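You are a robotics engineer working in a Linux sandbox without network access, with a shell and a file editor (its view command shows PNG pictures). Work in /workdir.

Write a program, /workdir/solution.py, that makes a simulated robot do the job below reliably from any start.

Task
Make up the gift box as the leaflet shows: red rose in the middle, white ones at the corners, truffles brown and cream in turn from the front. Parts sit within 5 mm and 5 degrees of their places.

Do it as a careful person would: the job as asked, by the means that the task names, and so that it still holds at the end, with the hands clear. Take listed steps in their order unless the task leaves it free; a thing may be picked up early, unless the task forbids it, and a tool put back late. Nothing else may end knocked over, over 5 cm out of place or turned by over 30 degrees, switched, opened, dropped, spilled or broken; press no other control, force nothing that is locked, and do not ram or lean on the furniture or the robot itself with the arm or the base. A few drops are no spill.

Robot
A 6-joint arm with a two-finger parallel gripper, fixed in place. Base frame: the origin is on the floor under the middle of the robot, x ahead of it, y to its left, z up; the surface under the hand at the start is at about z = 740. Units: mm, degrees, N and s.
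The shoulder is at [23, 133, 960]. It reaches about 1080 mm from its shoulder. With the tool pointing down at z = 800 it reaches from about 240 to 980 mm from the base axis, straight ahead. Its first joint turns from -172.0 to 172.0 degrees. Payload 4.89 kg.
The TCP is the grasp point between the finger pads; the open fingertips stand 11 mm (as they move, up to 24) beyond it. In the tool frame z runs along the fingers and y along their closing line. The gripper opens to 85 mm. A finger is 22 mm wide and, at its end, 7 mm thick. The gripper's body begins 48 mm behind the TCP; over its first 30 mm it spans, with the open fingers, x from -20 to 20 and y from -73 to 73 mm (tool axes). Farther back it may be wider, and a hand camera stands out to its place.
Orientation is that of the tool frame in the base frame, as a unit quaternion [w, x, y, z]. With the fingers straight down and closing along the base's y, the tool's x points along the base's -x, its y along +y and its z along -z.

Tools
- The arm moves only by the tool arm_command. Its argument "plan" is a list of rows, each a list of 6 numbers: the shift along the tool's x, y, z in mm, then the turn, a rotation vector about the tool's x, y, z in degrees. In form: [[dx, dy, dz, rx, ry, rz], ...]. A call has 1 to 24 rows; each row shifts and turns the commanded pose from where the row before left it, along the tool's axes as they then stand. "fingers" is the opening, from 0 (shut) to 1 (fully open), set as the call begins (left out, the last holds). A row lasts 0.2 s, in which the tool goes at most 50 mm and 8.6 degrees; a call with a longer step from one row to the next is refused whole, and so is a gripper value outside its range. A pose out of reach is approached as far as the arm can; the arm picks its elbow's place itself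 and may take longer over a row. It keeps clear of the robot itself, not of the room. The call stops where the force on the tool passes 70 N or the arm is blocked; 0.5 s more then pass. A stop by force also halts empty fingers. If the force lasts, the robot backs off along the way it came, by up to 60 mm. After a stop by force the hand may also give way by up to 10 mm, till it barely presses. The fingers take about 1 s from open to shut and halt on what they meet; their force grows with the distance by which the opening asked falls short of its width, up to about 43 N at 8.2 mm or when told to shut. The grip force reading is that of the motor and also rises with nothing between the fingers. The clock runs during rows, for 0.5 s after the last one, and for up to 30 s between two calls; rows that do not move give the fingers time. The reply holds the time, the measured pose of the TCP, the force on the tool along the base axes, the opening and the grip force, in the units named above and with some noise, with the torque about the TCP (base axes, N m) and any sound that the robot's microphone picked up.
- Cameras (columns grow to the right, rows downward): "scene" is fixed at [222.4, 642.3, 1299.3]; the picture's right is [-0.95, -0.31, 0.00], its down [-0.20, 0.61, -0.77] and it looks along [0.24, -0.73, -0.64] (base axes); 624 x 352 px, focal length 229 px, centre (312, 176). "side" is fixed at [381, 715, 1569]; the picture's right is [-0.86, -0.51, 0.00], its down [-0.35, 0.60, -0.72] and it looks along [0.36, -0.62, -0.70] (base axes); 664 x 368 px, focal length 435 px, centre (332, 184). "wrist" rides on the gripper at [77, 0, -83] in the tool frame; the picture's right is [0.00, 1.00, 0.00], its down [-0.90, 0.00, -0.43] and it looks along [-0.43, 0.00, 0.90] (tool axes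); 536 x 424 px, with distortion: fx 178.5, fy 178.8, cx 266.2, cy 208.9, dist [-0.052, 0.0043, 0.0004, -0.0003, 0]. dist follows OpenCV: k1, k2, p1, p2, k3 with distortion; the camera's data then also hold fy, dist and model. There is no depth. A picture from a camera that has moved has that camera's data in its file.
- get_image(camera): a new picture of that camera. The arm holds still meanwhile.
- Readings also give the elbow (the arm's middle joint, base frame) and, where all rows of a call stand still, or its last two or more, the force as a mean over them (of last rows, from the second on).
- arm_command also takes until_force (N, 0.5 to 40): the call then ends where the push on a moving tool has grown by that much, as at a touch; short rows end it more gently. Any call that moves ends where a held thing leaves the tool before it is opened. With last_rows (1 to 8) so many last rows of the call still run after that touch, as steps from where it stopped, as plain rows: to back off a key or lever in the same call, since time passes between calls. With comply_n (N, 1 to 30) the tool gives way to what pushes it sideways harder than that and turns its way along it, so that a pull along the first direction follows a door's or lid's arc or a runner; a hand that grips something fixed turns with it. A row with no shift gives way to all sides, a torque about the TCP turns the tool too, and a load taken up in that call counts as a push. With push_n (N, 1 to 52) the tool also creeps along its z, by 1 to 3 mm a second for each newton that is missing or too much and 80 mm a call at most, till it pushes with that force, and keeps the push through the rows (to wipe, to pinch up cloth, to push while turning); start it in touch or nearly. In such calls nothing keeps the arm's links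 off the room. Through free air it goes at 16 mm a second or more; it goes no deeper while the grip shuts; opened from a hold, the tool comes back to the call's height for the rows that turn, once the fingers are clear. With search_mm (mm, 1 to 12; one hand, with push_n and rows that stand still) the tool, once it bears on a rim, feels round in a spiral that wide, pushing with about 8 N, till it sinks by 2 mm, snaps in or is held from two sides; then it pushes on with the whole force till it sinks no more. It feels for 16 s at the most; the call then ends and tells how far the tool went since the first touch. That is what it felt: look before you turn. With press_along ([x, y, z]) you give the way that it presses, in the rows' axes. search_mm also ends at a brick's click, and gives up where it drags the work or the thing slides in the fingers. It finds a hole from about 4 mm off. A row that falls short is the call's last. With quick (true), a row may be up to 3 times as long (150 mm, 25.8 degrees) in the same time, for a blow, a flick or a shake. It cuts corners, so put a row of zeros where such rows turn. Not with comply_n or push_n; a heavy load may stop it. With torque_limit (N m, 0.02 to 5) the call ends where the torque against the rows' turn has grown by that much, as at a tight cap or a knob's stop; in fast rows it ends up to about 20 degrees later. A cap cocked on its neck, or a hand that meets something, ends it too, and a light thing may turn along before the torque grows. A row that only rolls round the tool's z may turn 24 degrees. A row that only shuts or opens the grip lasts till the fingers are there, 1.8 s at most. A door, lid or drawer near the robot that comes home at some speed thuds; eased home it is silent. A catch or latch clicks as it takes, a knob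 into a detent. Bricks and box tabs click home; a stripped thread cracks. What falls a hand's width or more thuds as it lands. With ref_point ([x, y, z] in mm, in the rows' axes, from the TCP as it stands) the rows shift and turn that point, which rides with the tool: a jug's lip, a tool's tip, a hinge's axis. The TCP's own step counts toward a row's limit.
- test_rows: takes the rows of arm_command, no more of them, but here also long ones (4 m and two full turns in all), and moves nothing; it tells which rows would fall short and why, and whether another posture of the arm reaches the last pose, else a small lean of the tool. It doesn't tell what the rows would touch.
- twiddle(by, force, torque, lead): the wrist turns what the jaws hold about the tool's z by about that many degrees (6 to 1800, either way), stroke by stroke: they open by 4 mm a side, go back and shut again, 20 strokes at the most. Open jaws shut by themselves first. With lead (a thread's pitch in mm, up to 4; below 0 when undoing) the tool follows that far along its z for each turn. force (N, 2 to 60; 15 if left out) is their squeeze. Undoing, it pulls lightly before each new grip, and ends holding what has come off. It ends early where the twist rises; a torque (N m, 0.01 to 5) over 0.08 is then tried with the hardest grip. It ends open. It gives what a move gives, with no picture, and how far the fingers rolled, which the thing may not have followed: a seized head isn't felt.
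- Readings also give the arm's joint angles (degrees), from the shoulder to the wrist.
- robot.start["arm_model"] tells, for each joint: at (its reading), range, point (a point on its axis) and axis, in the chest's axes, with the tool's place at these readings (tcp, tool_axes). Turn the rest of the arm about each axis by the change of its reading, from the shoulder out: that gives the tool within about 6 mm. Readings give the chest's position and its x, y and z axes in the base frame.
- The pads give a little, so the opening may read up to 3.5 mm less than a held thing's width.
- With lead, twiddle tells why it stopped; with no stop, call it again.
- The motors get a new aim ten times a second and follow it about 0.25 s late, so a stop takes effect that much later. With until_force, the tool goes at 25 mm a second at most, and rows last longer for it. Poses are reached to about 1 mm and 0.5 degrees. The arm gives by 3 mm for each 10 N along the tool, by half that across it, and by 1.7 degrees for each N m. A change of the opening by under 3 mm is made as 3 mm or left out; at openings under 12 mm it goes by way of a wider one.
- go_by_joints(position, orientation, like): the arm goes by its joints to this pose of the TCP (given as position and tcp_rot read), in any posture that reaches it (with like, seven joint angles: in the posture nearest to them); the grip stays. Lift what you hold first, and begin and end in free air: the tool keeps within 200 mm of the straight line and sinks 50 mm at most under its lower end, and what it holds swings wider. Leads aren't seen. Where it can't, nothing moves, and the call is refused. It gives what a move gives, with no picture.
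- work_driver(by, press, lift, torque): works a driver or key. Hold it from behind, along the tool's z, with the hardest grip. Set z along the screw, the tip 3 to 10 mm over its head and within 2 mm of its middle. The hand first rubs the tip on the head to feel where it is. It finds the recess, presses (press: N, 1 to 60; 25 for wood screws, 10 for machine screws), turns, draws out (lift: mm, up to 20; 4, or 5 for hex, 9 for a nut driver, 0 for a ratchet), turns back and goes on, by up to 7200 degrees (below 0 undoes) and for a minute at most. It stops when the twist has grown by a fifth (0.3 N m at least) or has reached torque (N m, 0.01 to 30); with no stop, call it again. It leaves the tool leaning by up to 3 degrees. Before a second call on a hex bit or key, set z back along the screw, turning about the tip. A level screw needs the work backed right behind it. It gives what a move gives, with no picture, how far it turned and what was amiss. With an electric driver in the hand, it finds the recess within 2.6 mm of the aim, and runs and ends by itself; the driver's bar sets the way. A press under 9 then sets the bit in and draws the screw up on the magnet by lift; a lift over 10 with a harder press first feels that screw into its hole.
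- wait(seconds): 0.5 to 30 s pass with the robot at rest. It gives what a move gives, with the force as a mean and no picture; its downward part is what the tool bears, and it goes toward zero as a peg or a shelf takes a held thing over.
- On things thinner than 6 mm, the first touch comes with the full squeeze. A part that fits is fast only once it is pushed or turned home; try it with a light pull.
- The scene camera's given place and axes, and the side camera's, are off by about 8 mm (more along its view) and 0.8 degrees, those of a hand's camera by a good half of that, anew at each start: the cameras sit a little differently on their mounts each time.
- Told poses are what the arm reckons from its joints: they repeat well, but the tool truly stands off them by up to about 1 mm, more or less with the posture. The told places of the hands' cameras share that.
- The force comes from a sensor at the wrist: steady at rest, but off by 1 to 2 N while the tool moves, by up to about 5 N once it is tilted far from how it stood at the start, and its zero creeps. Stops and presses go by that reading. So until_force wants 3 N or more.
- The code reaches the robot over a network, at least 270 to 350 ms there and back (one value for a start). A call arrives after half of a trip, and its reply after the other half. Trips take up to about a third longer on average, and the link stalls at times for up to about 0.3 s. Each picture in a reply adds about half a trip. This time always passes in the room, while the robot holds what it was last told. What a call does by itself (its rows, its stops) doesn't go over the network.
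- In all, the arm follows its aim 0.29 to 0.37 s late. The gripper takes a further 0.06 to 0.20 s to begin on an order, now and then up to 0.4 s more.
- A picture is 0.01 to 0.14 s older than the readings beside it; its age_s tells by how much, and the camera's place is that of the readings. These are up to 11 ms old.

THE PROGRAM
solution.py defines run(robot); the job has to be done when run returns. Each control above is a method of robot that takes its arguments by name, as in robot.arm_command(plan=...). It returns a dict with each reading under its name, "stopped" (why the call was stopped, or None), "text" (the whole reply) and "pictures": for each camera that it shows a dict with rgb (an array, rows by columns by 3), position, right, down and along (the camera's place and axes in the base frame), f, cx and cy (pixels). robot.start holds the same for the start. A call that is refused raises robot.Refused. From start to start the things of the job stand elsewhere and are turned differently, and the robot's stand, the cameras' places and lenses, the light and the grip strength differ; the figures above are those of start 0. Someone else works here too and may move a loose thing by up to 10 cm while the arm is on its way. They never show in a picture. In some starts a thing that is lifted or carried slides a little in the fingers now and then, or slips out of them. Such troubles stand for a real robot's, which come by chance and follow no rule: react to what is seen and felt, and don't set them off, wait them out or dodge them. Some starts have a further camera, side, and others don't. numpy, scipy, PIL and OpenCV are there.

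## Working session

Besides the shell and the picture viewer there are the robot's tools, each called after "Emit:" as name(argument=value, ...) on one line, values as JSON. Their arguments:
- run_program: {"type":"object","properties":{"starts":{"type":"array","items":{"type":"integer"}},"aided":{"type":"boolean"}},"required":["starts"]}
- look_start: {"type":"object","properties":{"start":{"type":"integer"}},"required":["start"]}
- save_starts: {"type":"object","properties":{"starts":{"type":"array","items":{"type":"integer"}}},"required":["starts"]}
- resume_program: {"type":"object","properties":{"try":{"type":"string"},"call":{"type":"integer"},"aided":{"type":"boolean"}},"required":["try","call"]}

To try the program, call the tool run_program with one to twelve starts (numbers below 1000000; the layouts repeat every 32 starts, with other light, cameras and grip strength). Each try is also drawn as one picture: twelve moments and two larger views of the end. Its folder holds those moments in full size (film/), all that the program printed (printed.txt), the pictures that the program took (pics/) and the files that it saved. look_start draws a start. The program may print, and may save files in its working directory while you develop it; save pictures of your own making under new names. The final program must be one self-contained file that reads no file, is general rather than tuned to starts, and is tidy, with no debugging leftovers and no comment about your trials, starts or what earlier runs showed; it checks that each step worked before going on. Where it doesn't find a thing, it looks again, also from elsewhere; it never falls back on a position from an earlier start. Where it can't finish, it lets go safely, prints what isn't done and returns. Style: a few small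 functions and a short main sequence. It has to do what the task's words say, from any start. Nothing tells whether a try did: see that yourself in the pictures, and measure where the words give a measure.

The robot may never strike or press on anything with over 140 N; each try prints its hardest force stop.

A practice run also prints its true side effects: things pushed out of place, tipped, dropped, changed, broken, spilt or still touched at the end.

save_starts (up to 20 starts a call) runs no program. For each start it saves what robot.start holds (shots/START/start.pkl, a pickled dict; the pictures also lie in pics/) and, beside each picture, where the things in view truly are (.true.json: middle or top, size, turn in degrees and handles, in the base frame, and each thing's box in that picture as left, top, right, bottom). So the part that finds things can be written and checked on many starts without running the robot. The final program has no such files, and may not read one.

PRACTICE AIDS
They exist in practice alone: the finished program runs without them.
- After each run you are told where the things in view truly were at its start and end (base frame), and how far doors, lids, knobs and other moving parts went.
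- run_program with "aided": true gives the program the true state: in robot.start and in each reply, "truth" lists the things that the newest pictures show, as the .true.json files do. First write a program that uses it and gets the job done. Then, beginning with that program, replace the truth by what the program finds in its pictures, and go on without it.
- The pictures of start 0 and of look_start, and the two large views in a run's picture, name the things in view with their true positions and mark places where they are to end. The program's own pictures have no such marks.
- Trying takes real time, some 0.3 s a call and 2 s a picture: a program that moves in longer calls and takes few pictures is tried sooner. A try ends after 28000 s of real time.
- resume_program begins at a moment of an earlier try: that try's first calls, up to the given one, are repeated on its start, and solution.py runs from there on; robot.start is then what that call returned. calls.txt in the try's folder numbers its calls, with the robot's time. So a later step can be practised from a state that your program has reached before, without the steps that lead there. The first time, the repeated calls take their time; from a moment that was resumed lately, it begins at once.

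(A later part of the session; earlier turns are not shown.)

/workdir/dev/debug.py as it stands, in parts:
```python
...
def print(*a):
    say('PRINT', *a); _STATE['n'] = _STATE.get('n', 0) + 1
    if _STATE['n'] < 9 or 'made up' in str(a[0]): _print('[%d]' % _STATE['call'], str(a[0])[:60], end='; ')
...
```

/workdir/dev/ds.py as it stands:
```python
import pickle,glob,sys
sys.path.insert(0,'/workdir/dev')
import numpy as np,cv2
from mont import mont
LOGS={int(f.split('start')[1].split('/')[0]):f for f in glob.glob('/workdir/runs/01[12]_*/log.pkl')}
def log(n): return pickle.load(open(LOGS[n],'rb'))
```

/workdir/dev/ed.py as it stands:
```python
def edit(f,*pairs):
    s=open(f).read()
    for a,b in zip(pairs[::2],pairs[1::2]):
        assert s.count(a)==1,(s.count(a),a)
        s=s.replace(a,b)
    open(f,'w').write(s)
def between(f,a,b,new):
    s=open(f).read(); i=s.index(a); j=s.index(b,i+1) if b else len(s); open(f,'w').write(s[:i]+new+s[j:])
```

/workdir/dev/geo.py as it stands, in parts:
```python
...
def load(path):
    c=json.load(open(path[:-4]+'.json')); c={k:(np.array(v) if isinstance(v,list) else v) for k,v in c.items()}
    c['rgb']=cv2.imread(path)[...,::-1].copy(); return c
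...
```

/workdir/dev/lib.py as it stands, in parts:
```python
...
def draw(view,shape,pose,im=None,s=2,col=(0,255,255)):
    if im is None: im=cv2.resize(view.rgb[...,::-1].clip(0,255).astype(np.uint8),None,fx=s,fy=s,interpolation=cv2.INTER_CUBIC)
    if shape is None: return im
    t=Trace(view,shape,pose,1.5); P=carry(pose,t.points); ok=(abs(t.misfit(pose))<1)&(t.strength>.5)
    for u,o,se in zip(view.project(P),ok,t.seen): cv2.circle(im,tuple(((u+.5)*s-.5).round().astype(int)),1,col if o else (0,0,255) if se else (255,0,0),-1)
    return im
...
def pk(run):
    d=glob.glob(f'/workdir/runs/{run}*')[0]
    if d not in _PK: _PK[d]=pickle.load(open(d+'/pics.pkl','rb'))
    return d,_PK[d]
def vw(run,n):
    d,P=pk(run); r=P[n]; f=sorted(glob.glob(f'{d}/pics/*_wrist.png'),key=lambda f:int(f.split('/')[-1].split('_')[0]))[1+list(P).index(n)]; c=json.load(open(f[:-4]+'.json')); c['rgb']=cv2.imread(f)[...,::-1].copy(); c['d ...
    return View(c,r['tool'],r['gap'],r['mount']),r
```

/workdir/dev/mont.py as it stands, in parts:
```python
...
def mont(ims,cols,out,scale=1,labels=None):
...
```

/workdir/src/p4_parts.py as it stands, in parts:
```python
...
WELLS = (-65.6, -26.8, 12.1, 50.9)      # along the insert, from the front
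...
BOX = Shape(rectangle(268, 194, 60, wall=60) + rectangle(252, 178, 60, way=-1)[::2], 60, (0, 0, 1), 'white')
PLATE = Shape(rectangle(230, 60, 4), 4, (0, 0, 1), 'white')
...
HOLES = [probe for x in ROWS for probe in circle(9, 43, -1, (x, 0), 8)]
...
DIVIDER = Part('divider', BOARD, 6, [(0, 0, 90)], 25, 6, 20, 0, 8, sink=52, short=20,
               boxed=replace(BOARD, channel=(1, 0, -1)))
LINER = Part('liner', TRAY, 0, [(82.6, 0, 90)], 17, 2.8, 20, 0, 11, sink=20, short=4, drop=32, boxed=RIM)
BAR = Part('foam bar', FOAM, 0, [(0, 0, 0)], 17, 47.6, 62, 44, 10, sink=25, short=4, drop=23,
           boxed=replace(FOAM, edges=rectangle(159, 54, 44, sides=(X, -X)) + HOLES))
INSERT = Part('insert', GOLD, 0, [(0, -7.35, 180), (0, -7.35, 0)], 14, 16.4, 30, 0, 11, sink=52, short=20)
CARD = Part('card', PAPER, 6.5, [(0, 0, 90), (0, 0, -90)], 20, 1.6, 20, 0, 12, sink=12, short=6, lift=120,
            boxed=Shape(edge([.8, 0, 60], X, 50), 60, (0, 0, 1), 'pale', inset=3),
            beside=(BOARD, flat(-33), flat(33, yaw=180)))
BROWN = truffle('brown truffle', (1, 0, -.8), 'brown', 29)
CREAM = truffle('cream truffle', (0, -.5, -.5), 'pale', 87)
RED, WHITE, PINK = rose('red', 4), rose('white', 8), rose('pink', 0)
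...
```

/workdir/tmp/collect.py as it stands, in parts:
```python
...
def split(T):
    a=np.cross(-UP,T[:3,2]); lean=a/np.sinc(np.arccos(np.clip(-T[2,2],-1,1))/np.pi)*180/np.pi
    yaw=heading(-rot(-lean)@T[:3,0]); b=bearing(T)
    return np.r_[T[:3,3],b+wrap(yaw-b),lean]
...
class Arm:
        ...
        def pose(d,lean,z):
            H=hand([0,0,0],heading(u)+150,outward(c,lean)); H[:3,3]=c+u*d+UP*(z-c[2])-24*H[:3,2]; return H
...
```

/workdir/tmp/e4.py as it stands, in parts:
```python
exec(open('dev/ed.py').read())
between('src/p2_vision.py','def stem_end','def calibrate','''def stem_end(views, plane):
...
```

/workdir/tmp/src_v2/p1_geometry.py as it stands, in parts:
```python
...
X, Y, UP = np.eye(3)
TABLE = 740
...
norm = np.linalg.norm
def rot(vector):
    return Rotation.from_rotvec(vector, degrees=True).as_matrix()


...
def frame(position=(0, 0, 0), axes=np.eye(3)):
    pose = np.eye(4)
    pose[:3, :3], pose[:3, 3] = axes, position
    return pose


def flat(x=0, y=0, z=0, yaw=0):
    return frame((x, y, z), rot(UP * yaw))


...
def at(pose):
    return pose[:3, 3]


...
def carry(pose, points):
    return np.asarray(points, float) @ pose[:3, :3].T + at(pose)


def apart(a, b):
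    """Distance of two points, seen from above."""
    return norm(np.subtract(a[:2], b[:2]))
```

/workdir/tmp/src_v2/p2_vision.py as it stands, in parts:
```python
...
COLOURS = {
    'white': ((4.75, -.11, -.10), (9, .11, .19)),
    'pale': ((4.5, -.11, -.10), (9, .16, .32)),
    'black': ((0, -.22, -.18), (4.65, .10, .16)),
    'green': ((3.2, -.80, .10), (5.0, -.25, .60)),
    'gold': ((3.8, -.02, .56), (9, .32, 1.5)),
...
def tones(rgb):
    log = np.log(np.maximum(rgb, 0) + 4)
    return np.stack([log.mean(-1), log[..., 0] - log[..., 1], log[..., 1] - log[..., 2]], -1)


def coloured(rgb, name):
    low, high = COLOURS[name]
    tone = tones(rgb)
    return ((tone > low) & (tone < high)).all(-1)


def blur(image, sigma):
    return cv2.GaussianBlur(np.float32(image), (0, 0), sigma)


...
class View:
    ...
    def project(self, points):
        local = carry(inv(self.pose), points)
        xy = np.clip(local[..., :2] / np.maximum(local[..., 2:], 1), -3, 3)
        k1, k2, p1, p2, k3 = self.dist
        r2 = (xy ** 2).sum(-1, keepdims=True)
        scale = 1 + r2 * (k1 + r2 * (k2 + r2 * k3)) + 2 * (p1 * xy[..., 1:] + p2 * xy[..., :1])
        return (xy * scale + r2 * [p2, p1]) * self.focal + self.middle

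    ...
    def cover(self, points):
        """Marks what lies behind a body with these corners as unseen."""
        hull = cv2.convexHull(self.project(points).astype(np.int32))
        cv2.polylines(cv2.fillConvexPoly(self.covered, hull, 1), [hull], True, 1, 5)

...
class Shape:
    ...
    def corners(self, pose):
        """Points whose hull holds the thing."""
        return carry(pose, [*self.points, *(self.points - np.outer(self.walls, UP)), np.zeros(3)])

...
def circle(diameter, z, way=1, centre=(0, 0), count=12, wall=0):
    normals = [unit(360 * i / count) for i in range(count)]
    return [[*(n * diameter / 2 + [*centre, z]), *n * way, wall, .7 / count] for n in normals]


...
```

Emit:
run_program(starts=[57,58,59,62,63,66,72], aided=true)

```text
start 57: the program ran to its end; ended at 333 s after 148 calls; force stops 0; side effects: none; picture: runs/027_start57/film.png
truly, at the start (base frame, mm): wooden gift box middle [818.0, -7.0, 770.0], turned -100.0 degrees; plywood divider middle [641.0, -40.0, 771.0], turned 1.0 degrees; plastic liner middle [681.0, -266.0, 758.0], turned -86.0 degrees; foam bar middle [895.0, -284.0, 762.0], turned 29.0 degrees; foam bar middle [773.0, -524.0, 762.0], turned 12.0 degrees; foam bar middle [921.0, -411.0, 762.0], turned 7.0 degrees; short rose middle [852.0, 360.0, 795.0], turned -83.0 degrees; short rose middle [927.0, 372.0, 795.0], turned -43.0 degrees; short rose middle [796.0, 202.0, 795.0], turned -3.0 degrees; short rose middle [869.0, 212.0, 795.0], turned 37.0 degrees; short rose middle [947.0, 219.0, 795.0], turned 77.0 degrees; short rose middle [774.0, 350.0, 795.0], turned 117.0 degrees; short rose middle [934.0, 295.0, 795.0], turned 157.0 degrees; short rose middle [785.0, 275.0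, 795.0], turned -163.0 degrees; short rose middle [861.0, 284.0, 795.0], turned -123.0 degrees; truffle insert middle [715.0, -428.0, 765.0], turned -86.0 degrees
truly, at the end (base frame, mm): wooden gift box middle [818.0, -7.0, 770.0], turned -100.0 degrees; plywood divider middle [641.0, -41.0, 771.0], turned 1.0 degrees; plastic liner middle [695.0, -240.0, 758.0], turned -89.0 degrees; foam bar middle [895.0, -285.0, 762.0], turned 30.0 degrees; foam bar middle [704.0, -266.0, 783.0], turned -20.0 degrees; foam bar middle [921.0, -411.0, 762.0], turned 7.0 degrees; short rose middle [852.0, 360.0, 795.0], turned -83.0 degrees; short rose middle [927.0, 372.0, 795.0], turned -43.0 degrees; short rose middle [796.0, 202.0, 795.0], turned -3.0 degrees; short rose middle [869.0, 212.0, 795.0], turned 37.0 degrees; short rose middle [947.0, 219.0, 795.0], turned 77.0 degrees; short rose middle [774.0, 350.0, 795.0], turned 117.0 degrees; short rose middle [934.0, 295.0, 795.0], turned 157.0 degrees; short rose middle [785.0, 275.0, 795.0], turned -163.0 degrees; short rose middle [861.0, 284.0, 795.0], turned -123.0 degrees; truffle insert middle [815.0, -199.0, 795.0], turned -179.0 degrees
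[123] no liner is in sight;

start 58: the program ran to its end; ended at 324 s after 158 calls; force stops 0; side effects: none; picture: runs/027_start58/film.png
truly, at the start (base frame, mm): wooden gift box middle [799.0, -86.0, 770.0], turned -103.0 degrees; plywood divider middle [604.0, -109.0, 771.0], turned -8.0 degrees; plastic liner middle [645.0, -346.0, 758.0], turned -95.0 degrees; foam bar middle [836.0, -292.0, 762.0], turned 4.0 degrees; foam bar middle [948.0, -383.0, 762.0], turned 11.0 degrees; foam bar middle [883.0, -543.0, 762.0], turned 179.0 degrees; short rose middle [824.0, 287.0, 795.0], turned -100.0 degrees; short rose middle [899.0, 275.0, 795.0], turned -60.0 degrees; short rose middle [723.0, 152.0, 795.0], turned -20.0 degrees; short rose middle [796.0, 140.0, 795.0], turned 20.0 degrees; short rose middle [873.0, 123.0, 795.0], turned 60.0 degrees; short rose middle [747.0, 301.0, 795.0], turned 100.0 degrees; short rose middle [883.0, 200.0, 795.0], turned 140.0 degrees; short rose middle [735.0, 225.0, 795.0], turned 180.0 degrees; short rose middle [810.0, 212.0, 795.0], turned -140.0 degrees; truffle insert middle [662.0, -583.0, 765.0], turned 170.0 degrees
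truly, at the end (base frame, mm): wooden gift box middle [799.0, -86.0, 770.0], turned -103.0 degrees; plywood divider middle [587.0, -107.0, 775.0], turned -7.0 degrees; plastic liner middle [767.0, -117.0, 818.0], turned -110.0 degrees; foam bar middle [761.0, -110.0, 770.0], turned -85.0 degrees; foam bar middle [948.0, -383.0, 762.0], turned 11.0 degrees; foam bar middle [883.0, -543.0, 762.0], turned 179.0 degrees; short rose middle [824.0, 287.0, 795.0], turned -100.0 degrees; short rose middle [899.0, 275.0, 795.0], turned -60.0 degrees; short rose middle [723.0, 152.0, 795.0], turned -20.0 degrees; short rose middle [796.0, 140.0, 795.0], turned 20.0 degrees; short rose middle [873.0, 123.0, 795.0], turned 60.0 degrees; short rose middle [747.0, 301.0, 795.0], turned 100.0 degrees; short rose middle [883.0, 200.0, 795.0], turned 140.0 degrees; short rose middle [735.0, 225.0, 795.0], turned 180.0 degrees; short rose middle [810.0, 212.0, 795.0], turned -140.0 degrees; truffle insert middle [731.0, -314.0, 759.0], turned 109.0 degrees

start 59: the program ran to its end; ended at 270 s after 113 calls; force stops 0; side effects: none; picture: runs/027_start59/film.png
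truly, at the start (base frame, mm): wooden gift box middle [608.0, -381.0, 770.0], turned -136.0 degrees; plywood divider middle [531.0, -251.0, 771.0], turned -33.0 degrees; plastic liner middle [320.0, -497.0, 758.0], turned -70.0 degrees; foam bar middle [536.0, -586.0, 762.0], turned -50.0 degrees; foam bar middle [500.0, -726.0, 762.0], turned 114.0 degrees; foam bar middle [357.0, -790.0, 762.0], turned 100.0 degrees; short rose middle [867.0, -107.0, 795.0], turned -121.0 degrees; short rose middle [933.0, -144.0, 795.0], turned -81.0 degrees; short rose middle [725.0, -196.0, 795.0], turned -41.0 degrees; short rose middle [788.0, -234.0, 795.0], turned -1.0 degrees; short rose middle [854.0, -277.0, 795.0], turned 39.0 degrees; short rose middle [800.0, -66.0, 795.0], turned 79.0 degrees; short rose middle [891.0, -209.0, 795.0], turned 119.0 degrees; short rose middle [762.0, -132.0, 795.0], turned 159.0 degrees; short rose middle [827.0, -172.0, 795.0], turned -161.0 degrees; truffle insert middle [126.0, -669.0, 765.0], turned 79.0 degrees
truly, at the end (base frame, mm): wooden gift box middle [608.0, -381.0, 770.0], turned -136.0 degrees; plywood divider middle [531.0, -251.0, 771.0], turned -33.0 degrees; plastic liner middle [571.0, -400.0, 818.0], turned 10.0 degrees; foam bar middle [576.0, -387.0, 770.0], turned -107.0 degrees; foam bar middle [500.0, -726.0, 762.0], turned 114.0 degrees; foam bar middle [357.0, -790.0, 762.0], turned 100.0 degrees; short rose middle [867.0, -107.0, 795.0], turned -121.0 degrees; short rose middle [933.0, -144.0, 795.0], turned -81.0 degrees; short rose middle [725.0, -196.0, 795.0], turned -41.0 degrees; short rose middle [788.0, -234.0, 795.0], turned -1.0 degrees; short rose middle [854.0, -277.0, 795.0], turned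 39.0 degrees; short rose middle [800.0, -66.0, 795.0], turned 79.0 degrees; short rose middle [891.0, -209.0, 795.0], turned 119.0 degrees; short rose middle [762.0, -132.0, 795.0], turned 159.0 degrees; short rose middle [827.0, -172.0, 795.0], turned -161.0 degrees; truffle insert middle [126.0, -669.0, 765.0], turned 79.0 degrees
[113] no insert is in sight;

start 62: the program ran to its end; ended at 325 s after 136 calls; force stops 0; side effects: none; picture: runs/027_start62/film.png
truly, at the start (base frame, mm): wooden gift box middle [684.0, -297.0, 770.0], turned -135.0 degrees; plywood divider middle [501.0, -239.0, 771.0], turned -69.0 degrees; plastic liner middle [397.0, -421.0, 758.0], turned -134.0 degrees; foam bar middle [596.0, -495.0, 762.0], turned -50.0 degrees; foam bar middle [568.0, -647.0, 762.0], turned 122.0 degrees; foam bar middle [484.0, -774.0, 762.0], turned -169.0 degrees; short rose middle [939.0, -43.0, 795.0], turned -150.0 degrees; short rose middle [979.0, -107.0, 795.0], turned -110.0 degrees; short rose middle [772.0, -52.0, 795.0], turned -70.0 degrees; short rose middle [809.0, -116.0, 795.0], turned -30.0 degrees; short rose middle [846.0, -186.0, 795.0], turned 10.0 degrees; short rose middle [900.0, 26.0, 795.0], turned 50.0 degrees; short rose middle [911.0, -144.0, 795.0], turned 90.0 degrees; short rose middle [835.0, -14.0, 795.0], turned 130.0 degrees; short rose middle [873.0, -80.0, 795.0], turned 170.0 degrees; truffle insert middle [216.0, -568.0, 765.0], turned -40.0 degrees
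truly, at the end (base frame, mm): wooden gift box middle [684.0, -297.0, 770.0], turned -135.0 degrees; plywood divider middle [546.0, -261.0, 757.0], turned 111.0 degrees; plastic liner middle [495.0, -429.0, 765.0], turned -136.0 degrees; foam bar middle [666.0, -370.0, 806.0], turned -84.0 degrees; foam bar middle [568.0, -647.0, 762.0], turned 122.0 degrees; foam bar middle [484.0, -774.0, 762.0], turned -169.0 degrees; short rose middle [939.0, -43.0, 795.0], turned -150.0 degrees; short rose middle [979.0, -107.0, 795.0], turned -110.0 degrees; short rose middle [772.0, -52.0, 795.0], turned -70.0 degrees; short rose middle [809.0, -116.0, 795.0], turned -30.0 degrees; short rose middle [846.0, -186.0, 795.0], turned 10.0 degrees; short rose middle [900.0, 26.0, 795.0], turned 50.0 degrees; short rose middle [911.0, -144.0, 795.0], turned 90.0 degrees; short rose middle [835.0, -14.0, 795.0], turned 130.0 degrees; short rose middle [873.0, -80.0, 795.0], turned 170.0 degrees; truffle insert middle [458.0, -469.0, 788.0], turned -136.0 degrees

start 63: the program ran to its end; ended at 298 s after 145 calls; force stops 0; side effects: none; picture: runs/027_start63/film.png
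truly, at the start (base frame, mm): wooden gift box middle [755.0, 115.0, 770.0], turned -87.0 degrees; plywood divider middle [602.0, 38.0, 771.0], turned -12.0 degrees; plastic liner middle [653.0, -156.0, 758.0], turned -92.0 degrees; foam bar middle [879.0, -101.0, 762.0], turned 8.0 degrees; foam bar middle [913.0, -187.0, 762.0], turned 4.0 degrees; foam bar middle [870.0, -364.0, 762.0], turned 30.0 degrees; short rose middle [791.0, 471.0, 795.0], turned -94.0 degrees; short rose middle [867.0, 468.0, 795.0], turned -54.0 degrees; short rose middle [705.0, 326.0, 795.0], turned -14.0 degrees; short rose middle [779.0, 322.0, 795.0], turned 26.0 degrees; short rose middle [857.0, 314.0, 795.0], turned 66.0 degrees; short rose middle [712.0, 477.0, 795.0], turned 106.0 degrees; short rose middle [859.0, 391.0, 795.0], turned 146.0 degrees; short rose middle [709.0, 400.0, 795.0], turned -174.0 degrees; short rose middle [785.0, 395.0, 795.0], turned -134.0 degrees; truffle insert middle [645.0, -364.0, 765.0], turned -23.0 degrees
truly, at the end (base frame, mm): wooden gift box middle [755.0, 115.0, 770.0], turned -87.0 degrees; plywood divider middle [722.0, 64.0, 782.0], turned 4.0 degrees; plastic liner middle [723.0, 62.0, 828.0], turned -79.0 degrees; foam bar middle [807.0, 89.0, 777.0], turned -86.0 degrees; foam bar middle [913.0, -187.0, 762.0], turned 4.0 degrees; foam bar middle [870.0, -364.0, 762.0], turned 30.0 degrees; short rose middle [791.0, 471.0, 795.0], turned -94.0 degrees; short rose middle [867.0, 468.0, 795.0], turned -54.0 degrees; short rose middle [705.0, 326.0, 795.0], turned -14.0 degrees; short rose middle [779.0, 322.0, 795.0], turned 26.0 degrees; short rose middle [857.0, 314.0, 795.0], turned 66.0 degrees; short rose middle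 [712.0, 477.0, 795.0], turned 106.0 degrees; short rose middle [859.0, 391.0, 795.0], turned 146.0 degrees; short rose middle [709.0, 400.0, 795.0], turned -174.0 degrees; short rose middle [785.0, 395.0, 795.0], turned -134.0 degrees; truffle insert middle [741.0, -92.0, 765.0], turned -100.0 degrees

start 66: the program ran to its end; ended at 259 s after 123 calls; force stops 0; side effects: none; picture: runs/027_start66/film.png
truly, at the start (base frame, mm): wooden gift box middle [770.0, 48.0, 770.0], turned -91.0 degrees; plywood divider middle [614.0, 51.0, 771.0], turned 9.0 degrees; plastic liner middle [658.0, -242.0, 758.0], turned -89.0 degrees; foam bar middle [850.0, -155.0, 762.0], turned 0.0 degrees; foam bar middle [858.0, -245.0, 762.0], turned -2.0 degrees; foam bar middle [1016.0, -376.0, 762.0], turned 122.0 degrees; short rose middle [775.0, 394.0, 795.0], turned -85.0 degrees; short rose middle [850.0, 403.0, 795.0], turned -45.0 degrees; short rose middle [713.0, 237.0, 795.0], turned -5.0 degrees; short rose middle [787.0, 245.0, 795.0], turned 35.0 degrees; short rose middle [865.0, 249.0, 795.0], turned 75.0 degrees; short rose middle [696.0, 387.0, 795.0], turned 115.0 degrees; short rose middle [855.0, 326.0, 795.0], turned 155.0 degrees; short rose middle [705.0, 311.0, 795.0], turned -165.0 degrees; short rose middle [781.0, 318.0, 795.0], turned -125.0 degrees; truffle insert middle [743.0, -457.0, 765.0], turned -98.0 degrees
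truly, at the end (base frame, mm): wooden gift box middle [770.0, 48.0, 770.0], turned -91.0 degrees; plywood divider middle [624.0, 50.0, 785.0], turned 12.0 degrees; plastic liner middle [712.0, -135.0, 795.0], turned -90.0 degrees; foam bar middle [779.0, 26.0, 770.0], turned -74.0 degrees; foam bar middle [858.0, -247.0, 762.0], turned 0.0 degrees; foam bar middle [1016.0, -376.0, 762.0], turned 122.0 degrees; short rose middle [775.0, 394.0, 795.0], turned -85.0 degrees; short rose middle [850.0, 403.0, 795.0], turned -45.0 degrees; short rose middle [713.0, 237.0, 795.0], turned -5.0 degrees; short rose middle [787.0, 245.0, 795.0], turned 35.0 degrees; short rose middle [865.0, 249.0, 795.0], turned 75.0 degrees; short rose middle [696.0, 387.0, 795.0], turned 115.0 degrees; short rose middle [855.0, 326.0, 795.0], turned 155.0 degrees; short rose middle [705.0, 311.0, 795.0], turned -165.0 degrees; short rose middle [781.0, 318.0, 795.0], turned -125.0 degrees; truffle insert middle [751.0, -196.0, 800.0], turned -89.0 degrees

start 72: the program ran to its end; ended at 330 s after 142 calls; force stops 0; side effects: none; picture: runs/027_start72/film.png
truly, at the start (base frame, mm): wooden gift box middle [609.0, -519.0, 770.0], turned -128.0 degrees; plywood divider middle [496.0, -396.0, 771.0], turned -69.0 degrees; plastic liner middle [296.0, -624.0, 758.0], turned -116.0 degrees; foam bar middle [494.0, -719.0, 762.0], turned -43.0 degrees; foam bar middle [411.0, -809.0, 762.0], turned -20.0 degrees; foam bar middle [388.0, -950.0, 762.0], turned 139.0 degrees; short rose middle [855.0, -261.0, 795.0], turned -137.0 degrees; short rose middle [908.0, -315.0, 795.0], turned -97.0 degrees; short rose middle [694.0, -309.0, 795.0], turned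 -57.0 degrees; short rose middle [745.0, -362.0, 795.0], turned -17.0 degrees; short rose middle [797.0, -422.0, 795.0], turned 23.0 degrees; short rose middle [801.0, -204.0, 795.0], turned 63.0 degrees; short rose middle [850.0, -366.0, 795.0], turned 103.0 degrees; short rose middle [746.0, -258.0, 795.0], turned 143.0 degrees; short rose middle [799.0, -313.0, 795.0], turned -177.0 degrees; truffle insert middle [169.0, -874.0, 765.0], turned -151.0 degrees
truly, at the end (base frame, mm): wooden gift box middle [609.0, -519.0, 770.0], turned -128.0 degrees; plywood divider middle [558.0, -496.0, 788.0], turned -38.0 degrees; plastic liner middle [328.0, -551.0, 758.0], turned -116.0 degrees; foam bar middle [602.0, -579.0, 797.0], turned -153.0 degrees; foam bar middle [411.0, -809.0, 762.0], turned -20.0 degrees; foam bar middle [388.0, -950.0, 762.0], turned 139.0 degrees; short rose middle [855.0, -261.0, 795.0], turned -137.0 degrees; short rose middle [908.0, -315.0, 795.0], turned -97.0 degrees; short rose middle [694.0, -309.0, 795.0], turned -57.0 degrees; short rose middle [745.0, -362.0, 795.0], turned -17.0 degrees; short rose middle [797.0, -422.0, 795.0], turned 23.0 degrees; short rose middle [801.0, -204.0, 795.0], turned 63.0 degrees; short rose middle [850.0, -366.0, 795.0], turned 103.0 degrees; short rose middle [746.0, -258.0, 795.0], turned 143.0 degrees; short rose middle [799.0, -313.0, 795.0], turned -177.0 degrees; truffle insert middle [466.0, -670.0, 765.0], turned -153.0 degrees
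[81] the liner is no longer there;
```

```bash
cd /workdir && cat > tmp/hunt.py <<'E'
from itertools import combinations, product
CUBE = np.array([[x, y, z] for x in (-.5, .5) for y in (-.5, .5) for z in (0, 1)])
HAND = [[12, y, 26] for y in (-16, 16)] + [[22, y, -45] for y in (-75, 75)]
def size_of(shape): return np.r_[np.ptp(shape.points[:, :2], axis=0), shape.top]

def block_probes(size, holes):
    """Points on a block's edges and round its holes, the two faces that meet there, and the way out."""
    probes = []
    for a, b in combinations(range(3), 2):
        c = 3 - a - b
        for m, n in product(np.eye(3)[a] * [[1], [-1]], np.eye(3)[b] * [[1], [-1]]):
            count = max(int(size[c] / 14), 1)
            for t in (np.arange(count) + .5) / count - .5:
                probes.append([(m + n + 2 * t * np.eye(3)[c]) * size / 2, m, n, (m + n) * 1.8])
    for p in holes:
        probes.append([np.array(p[:3]) - UP * size[2] / 2, UP, 0 * UP, 3 * np.array(p[3:6])])
    return np.array(probes).transpose(1, 0, 2)

def evolve(score, poses, rng, keep=40):
    for scale in np.geomspace(12, .4, 24):
        best = poses[np.argsort(-score(poses, scale))[:keep]]
        poses = np.repeat(best, 10, axis=0)
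        change = rng.normal(0, scale, (len(poses), 6)) * (rng.random((len(poses), 6)) < .5)
        change[::10] = 0
        poses[:, :3, 3] += (poses[:, :3, :3] @ change[:, :3, None])[..., 0]
        poses[:, :3, :3] = poses[:, :3, :3] @ rot(change[:, 3:] * SPIN)
    return best[0]

def hunt(views, shape, spot, holes, mask):
    global SPIN
    size = size_of(shape); corners = (CUBE - [0, 0, .5]) * size
    SPIN = 60 / np.hypot(np.roll(size, 1), np.roll(size, 2)) * 2
    points, m, n, out = block_probes(size, holes)
    inner = np.array(list(product(*[np.linspace(-s / 2 + 3, s / 2 - 3, int(s / 40) + 2) for s in size])))
    maps = []
    for v in views:
        v.cover(carry(v.tool, HAND))
        maps.append(np.dstack([tones(v.rgb) * [1, 2, 2], blur(mask(v) * (v.covered == 0) + .5 * v.covered, 1)]).astype(np.float32))
    def score(poses, scale):
        R = poses[:, :3, :3].transpose(0, 2, 1)
        poses[:, 2, 3] = np.maximum(poses[:, 2, 3], TABLE - (corners @ R)[..., 2].min(1))
        T = poses[:, None, :3, 3]; total = 0; k = max(1, scale / 3)
        for v, image in zip(views, maps):
            read = lambda p: cv2.remap(image, v.project(p @ R + T).astype(np.float32), None, cv2.INTER_LINEAR)
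            ray = (at(v.pose) - T) @ poses[:, :3, :3] - points
            outline = ((ray * m).sum(-1) > 0) != ((ray * n).sum(-1) > 0)
            a, b = read(points - out), read(points + out * k)
            contrast = np.tanh(norm((a - b)[..., :3], axis=-1) / C0) * (.2 + a[..., 3]) * (1 - B0 * b[..., 3])
            total += (contrast * outline).sum(1) / np.maximum(outline.sum(1), len(points) / 2) + L0 * read(inner)[..., 3].mean(1)
        return total / len(views)
    rng = np.random.default_rng(0); N = 8000
    poses = np.tile(np.eye(4), (N, 1, 1))
    long = np.eye(3)[size.argmax()]
    poses[:, :3, :3] = rot(rng.uniform(0, 360, (N, 1)) * UP) @ rot(rng.normal(0, 12, (N, 3))) @ rot(rng.uniform(-100, 100, (N, 1)) * rng.integers(0, 2, (N, 1)) * long)
    poses[:, :3, 3] = np.c_[spot[:2] + rng.normal(0, 30, (N, 2)), TABLE + rng.uniform(0, 90, N)]
    best = evolve(score, poses, rng)
    poses = np.array([best @ frame(rng.normal(0, 3, 3), rot(UP * yaw) @ rot(long * roll)) for yaw in (0, 180) for roll in range(0, 360, 5) for _ in range(8)])
    best = evolve(score, poses, rng)
    return best @ flat(z=-size[2] / 2), score(best[None], 0)[0], maps
C0, B0, L0 = .25, .5, .7
def wire(view, pose, size, im, s=1):
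    uv = ((view.project(carry(pose, CUBE * size)) + .5) * s - .5)
    for i in range(8):
        for b in (1, 2, 4):
            if not i & b: cv2.line(im, tuple((uv[i] * 8).astype(int)), tuple((uv[i | b] * 8).astype(int)), (0, 0, 255) if i & 1 else (255, 255, 0), 1, cv2.LINE_AA, 3)
    return im
E
cat > tmp/t.py <<'E'
exec(open('dev/lib.py').read()); exec(open('tmp/hunt.py').read())
SH=[BOX, PLATE] + [p.shape for p in (DIVIDER, LINER, BAR, INSERT, CARD, BROWN, CREAM, RED, WHITE, PINK)]
PARTS={p.name:p for p in (DIVIDER, LINER, BAR, INSERT, CARD, BROWN, CREAM, RED, WHITE, PINK)}
HO={BAR:HOLES,INSERT:[p for y in WELLS for p in circle(28,38,-1,(0,y),8)]}
for a in sys.argv[2:]: exec(a)
ims=[];lab=[]
for d in sorted(glob.glob('runs/023*')+glob.glob('runs/027*')):
    run=d[5:]; d,P=pk(run); s=run[-2:]
    for D in pickle.load(open(d+'/drops.pkl','rb')):
        if 'rose' in D['name'] or D['name'][0] not in sys.argv[1]: continue
        part=PARTS[D['name']]; ns=[k for k in P if k>D['call']][:4]; V=[vw(run,n) for n in ns]; r=V[0][1]; V=[v for v,_ in V]
        for v in V:
            for i,p,q in D['loose']:
                if SH[i] is part.shape and q>.7 and part is BAR: v.cover(part.shape.corners(p))
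            for nme,p in r['built']:
                if nme==part.name: v.cover(part.shape.corners(r['box']@p))
        t0=time.time(); pose,sc,maps=hunt(V,part.shape,D['spot'],HO.get(part,[]),lambda v:coloured(v.rgb,part.shape.colour)); size=size_of(part.shape); c=carry(pose,UP*(25 if part is INSERT else size[2]/2))
        t=min([t for t in r['truth'] if D['name'].split()[-1] in t['name']],key=lambda t:apart(t['centre'],c))
        ti=np.degrees(np.arccos(pose[2,2])); tt=t['tilt']
        if part is not INSERT: ti,tt=min(ti,180-ti),min(tt,180-tt)
        bad=norm(c-t['centre'])>4 or abs(ti-tt)>4
        print('%s%s e%.0f t%.0f/%d s%.2f d%.0f%s'%(part.name[0],s,norm(c-t['centre']),ti,tt,sc,apart(t['centre'],D['spot']),' BAD' if bad else ''),end='; ')
        v=V[0]; u=v.project(np.array(t['centre'])).astype(int); im=np.pad(wire(v,pose,size,draw(v,None,None,s=1)),((130,130),(130,130),(0,0)))[u[1]+30:u[1]+230,u[0]+30:u[0]+230]
        if bad or part in(DIVIDER,LINER): ims.append(im); lab.append('%s:%d'%(s,ns[0]))
print('%.1fs'%(time.time()-t0))
if ims: mont(ims,8,'tmp/a.png',1,lab)
E
python3 tmp/t.py dlfi
```

```text
f44 e5 t90/0 s1.14 d4 BAD; i44 e4 t30/38 s1.16 d9 BAD; f48 e1 t0/0 s1.46 d2; i48 e2 t41/38 s1.08 d8; f49 e2 t0/0 s1.52 d7; i49 e2 t21/18 s1.25 d14; f50 e6 t89/0 s1.17 d1 BAD; i50 e2 t39/40 s1.24 d11; i51 e3 t17/18 s1.35 d10; f52 e1 t1/0 s1.59 d9; i52 e1 t9/9 s1.40 d11; f54 e3 t0/0 s1.37 d4; i54 e3 t19/18 s1.31 d14; f55 e5 t90/0 s1.09 d3 BAD; i55 e1 t19/18 s1.39 d11; d57 e8 t14/0 s1.20 d1 BAD; f57 e3 t16/18 s1.57 d33; l57 e93 t82/0 s0.81 d3 BAD; i57 e3 t77/80 s1.26 d57; d58 e2 t45/51 s1.24 d22 BAD; f58 e2 t84/0 s1.24 d1 BAD; l58 e5 t3/0 s1.48 d3 BAD; i58 e2 t2/0 s1.55 d6; i58 e2 t176/176 s1.35 d72; d59 e5 t14/0 s1.17 d2 BAD; f59 e2 t20/20 s1.70 d7; l59 e3 t0/0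 s1.43 d3; d62 e16 t10/62 s1.13 d19 BAD; f62 e2 t32/32 s1.65 d15; l62 e2 t21/22 s1.34 d61; i62 e3 t11/12 s1.14 d74; d63 e2 t78/79 s1.58 d7; f63 e2 t14/16 s1.46 d71; l63 e5 t5/4 s1.31 d4 BAD; i63 e1 t0/0 s1.49 d2; i63 e2 t1/0 s1.40 d36; d66 e3 t1/0 s1.44 d6; f66 e3 t27/27 s1.67 d11; l66 e3 t26/27 s1.22 d60; i66 e14 t87/31 s0.83 d22 BAD; d72 e2 t76/78 s1.59 d20; f72 e2 t79/20 s1.23 d64 BAD; i72 e4 t3/0 s1.28 d32; i72 e3 t0/0 s1.19 d25; 2.7s
```

View /workdir/tmp/a.png

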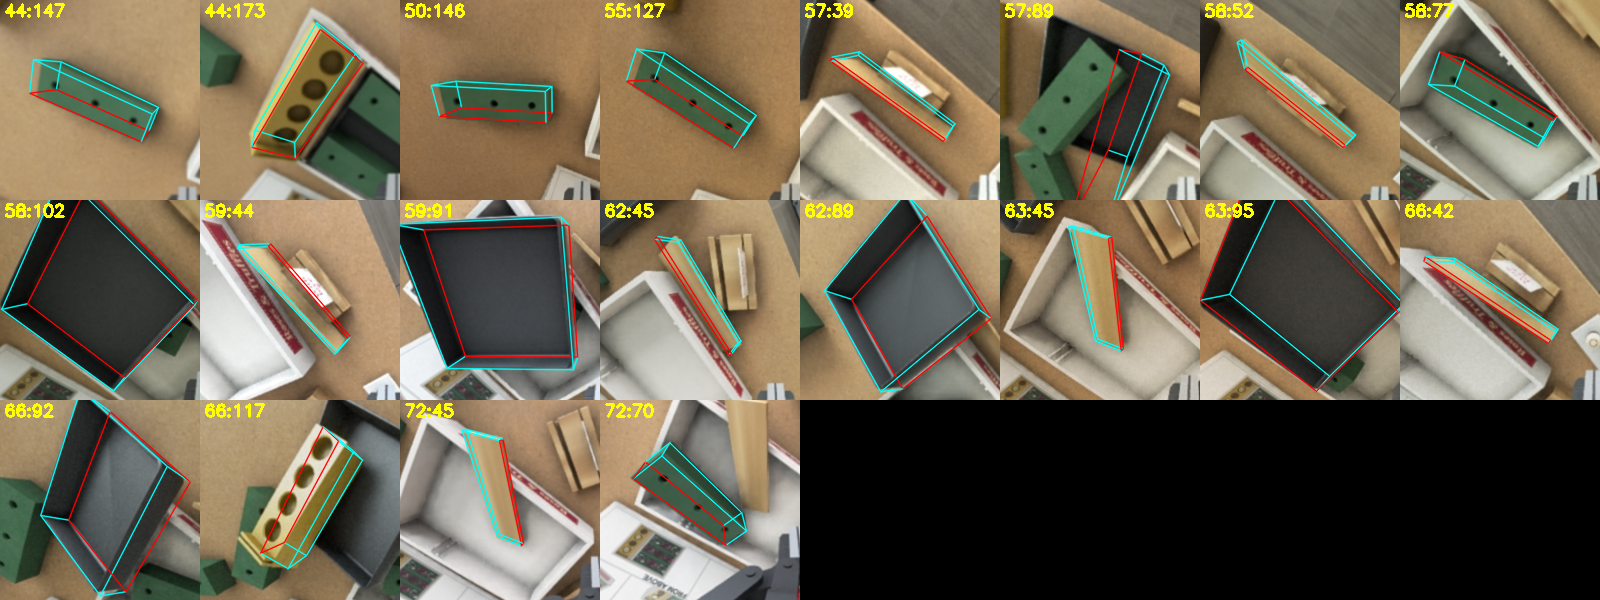

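```bash
cd /workdir && cat > tmp/e.py <<'E'
exec(open('dev/ed.py').read())
between('tmp/hunt.py','def evolve','def hunt','''def evolve(score, poses, rng, first, scale0):
    for scale, count in zip(np.geomspace(scale0, .4, G), np.geomspace(first, 2, G).astype(int)):
        poses = poses[np.argsort(-score(poses, scale))[:count]]
        tries = np.repeat(poses, POP // count, axis=0)
        change = rng.normal(0, scale, (len(tries), 6)) * (rng.random((len(tries), 6)) < .5)
        change[::POP // count] = 0
        tries[:, :3, 3] += (tries[:, :3, :3] @ change[:, :3, None])[..., 0]
        tries[:, :3, :3] = tries[:, :3, :3] @ rot(change[:, 3:] * SPIN)
        poses = tries.reshape(count, -1, 4, 4)[range(count), score(tries, scale).reshape(count, -1).argmax(1)]
    return poses[0]
G, POP = 20, 1200
COLOURS['glint'] = ((5.0, -.05, .17), (9, .10, .6))
''')
edit('tmp/hunt.py',"    best = evolve(score, poses, rng)\n    poses","    best = evolve(score, poses, rng, 150, 12)\n    poses",
"frame(rng.normal(0, 3, 3), rot(UP * yaw) @ rot(long * roll)) for yaw in (0, 180) for roll in range(0, 360, 5) for _ in range(8)])\n    best = evolve(score, poses, rng)",
"frame(axes=rot(UP * yaw) @ rot(long * roll)) for yaw in (0, 180) for roll in range(0, 360, 10)])\n    best = evolve(score, poses, rng, 72, 5)")
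edit('tmp/t.py',"coloured(v.rgb,part.shape.colour))","coloured(v.rgb,part.shape.colour)|(coloured(v.rgb,'glint')&(part is INSERT)))","if bad or part in(DIVIDER,LINER)","if bad")
E
python3 tmp/e.py; python3 tmp/t.py dlfi
```

```text
f44 e1 t0/0 s1.34 d4; i44 e2 t39/38 s1.44 d9; f48 e1 t0/0 s1.46 d2; i48 e2 t39/38 s1.41 d8; f49 e2 t0/0 s1.52 d7; i49 e2 t19/18 s1.27 d14; f50 e2 t2/0 s1.39 d1; i50 e1 t40/40 s1.45 d11; i51 e2 t17/18 s1.35 d10; f52 e2 t1/0 s1.59 d9; i52 e1 t9/9 s1.42 d11; f54 e3 t0/0 s1.38 d4; i54 e2 t18/18 s1.33 d14; f55 e1 t0/0 s1.39 d3; i55 e1 t20/18 s1.38 d11; d57 e8 t14/0 s1.21 d1 BAD; f57 e3 t16/18 s1.57 d33; l57 e1 t0/0 s0.86 d3; i57 e2 t77/80 s1.33 d57; d58 e2 t44/51 s1.24 d22 BAD; f58 e1 t0/0 s1.58 d1; l58 e5 t3/0 s1.48 d3 BAD; i58 e2 t1/0 s1.56 d6; i58 e2 t176/176 s1.38 d72; d59 e2 t2/0 s1.18 d2; f59 e2 t20/20 s1.70 d7; l59 e3 t0/0 s1.43 d3; d62 e22 t54/62 s1.17 d19 BAD; f62 e1 t32/32 s1.65 d15; l62 e2 t21/22 s1.34 d61; i62 e3 t11/12 s1.35 d74; d63 e2 t79/79 s1.58 d7; f63 e3 t14/16 s1.46 d71; l63 e3 t4/4 s1.39 d4; i63 e1 t0/0 s1.49 d2; i63 e2 t1/0 s1.40 d36; d66 e2 t1/0 s1.44 d6; f66 e3 t27/27 s1.67 d11; l66 e3 t26/27 s1.22 d60; i66 e3 t31/31 s1.25 d22; d72 e2 t76/78 s1.59 d20; f72 e2 t20/20 s1.54 d64; i72 e3 t2/0 s1.28 d32; i72 e3 t0/0 s1.24 d25; 6.0s
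```

```bash
cd /workdir && cat > tmp/t2.py <<'E'
exec(open('dev/lib.py').read()); exec(open('tmp/hunt.py').read())
ims=[];lab=[]
for s in (57,58,62):
    run='027_start%d'%s; d,P=pk(run)
    D=pickle.load(open(d+'/drops.pkl','rb'))[0]
    V=[vw(run,n) for n in [k for k in P if k>D['call']][:4]]
    t=[t for t in V[0][1]['truth'] if 'divider' in t['name']][0]
    for v,r in V:
        u=v.project(np.array(t['centre'])).astype(int); cr=lambda im:cv2.resize(np.pad(im,((130,130),(130,130),(0,0)))[u[1]+55:u[1]+205,u[0]+55:u[0]+205],(200,200),interpolation=cv2.INTER_CUBIC)
        T=tones(blur(v.rgb,.7)); m=coloured(v.rgb,'wood')|coloured(v.rgb,'brown'); tab=np.median(T[(T[...,2]>.17)&(T[...,1]>.1)&(T[...,1]<.5)],axis=0)
        y=(T-tab)@[0,-1,.5]
        ims.append(cr(draw(v,None,None,s=1))); ims.append(cr(np.uint8(np.dstack([np.clip(128+y*1000,0,255)*(T[...,2]>tab[2]*.55)]*3)))); lab+=[str(s),'']
    print(tab)
mont(ims,8,'tmp/a.png',1,lab)
E
python3 tmp/t2.py
```

```text
[4.81 0.23 0.37]
[4.9  0.2  0.38]
[4.94 0.18 0.31]
```

View /workdir/tmp/a.png

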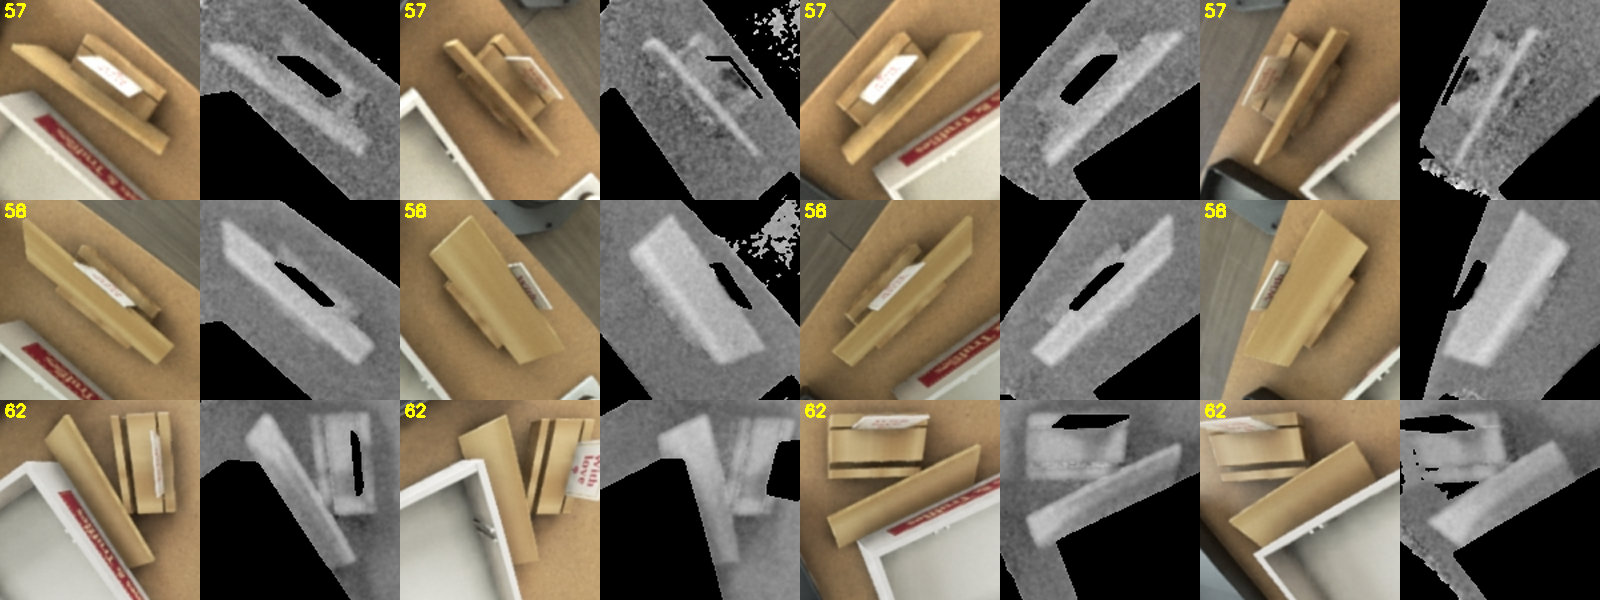

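```bash
cd /workdir && cat >> tmp/hunt.py <<'E'
def region(view, colour):
    if colour not in ('wood', 'gold'): return coloured(view.rgb, colour)
    tone = tones(blur(view.rgb, .7))
    table = np.median(tone[(tone[..., 1] > .1) & (tone[..., 2] > .17)], axis=0)
    return np.clip((tone - table) @ [0, -1, .5] / (Y0 if colour == 'wood' else .1) - Y1, 0, 1) * (tone[..., 2] > .55 * table[2])
Y0, Y1 = .04, .3
E
sed -i "s/lambda v:coloured(v.rgb,part.shape.colour)|(coloured(v.rgb,'glint')&(part is INSERT))/lambda v:region(v,part.shape.colour)/" tmp/t.py; sed -i 's/\[\.\.\., :3\], axis=-1) \/ C0/ * [1,1,1,M0], axis=-1) \/ C0/; s/^C0, B0, L0 = .25, .5, .7/C0, B0, L0, M0 = .25, .5, .7, .3/' tmp/hunt.py; (python3 tmp/t.py i Y1=.5 > tmp/o1 &  python3 tmp/t.py d; wait; cat tmp/o1); python3 tmp/t.py d B0=0 & python3 tmp/t.py d L0=1.2 B0=.2; wait
```

```text
d57 e8 t14/0 s1.13 d1 BAD; d58 e1 t47/51 s1.40 d22; d59 e5 t12/0 s1.10 d2 BAD; d62 e29 t25/62 s0.79 d19 BAD; d63 e1 t75/79 s1.59 d7; d66 e2 t2/0 s1.19 d6; d72 e3 t73/78 s1.57 d20 BAD; 3.7s
i44 e2 t37/38 s1.34 d9; i48 e3 t40/38 s1.31 d8; i49 e2 t19/18 s1.31 d14; i50 e1 t38/40 s1.35 d11; i51 e3 t18/18 s1.32 d10; i52 e4 t6/9 s1.44 d11; i54 e4 t16/18 s1.35 d14; i55 e4 t16/18 s1.34 d11; i57 e3 t76/80 s1.33 d57; i58 e2 t2/0 s1.49 d6; i58 e1 t176/176 s1.39 d72; i62 e3 t12/12 s1.30 d74; i63 e1 t0/0 s1.49 d2; i63 e1 t1/0 s1.43 d36; i66 e5 t38/31 s1.16 d22 BAD; i72 e4 t3/0 s1.44 d32 BAD; i72 e3 t2/0 s1.46 d25; 5.0s
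d57 e7 t13/0 s1.51 d1 BAD; d58 e2 t45/51 s1.93 d22 BAD; d59 e5 t12/0 s1.46 d2 BAD; d62 e29 t25/62 s1.04 d19 BAD; d63 e1 t74/79 s2.18 d7 BAD; d66 e9 t16/0 s1.57 d6 BAD; d72 e3 t72/78 s2.06 d20 BAD; 3.7s
d57 e7 t14/0 s1.19 d1 BAD; d58 e2 t45/51 s1.51 d22 BAD; d59 e4 t7/0 s1.16 d2 BAD; d62 e29 t25/62 s0.83 d19 BAD; d63 e1 t74/79 s1.76 d7 BAD; d66 e1 t4/0 s1.26 d6; d72 e3 t71/78 s1.63 d20 BAD; 3.7s
```

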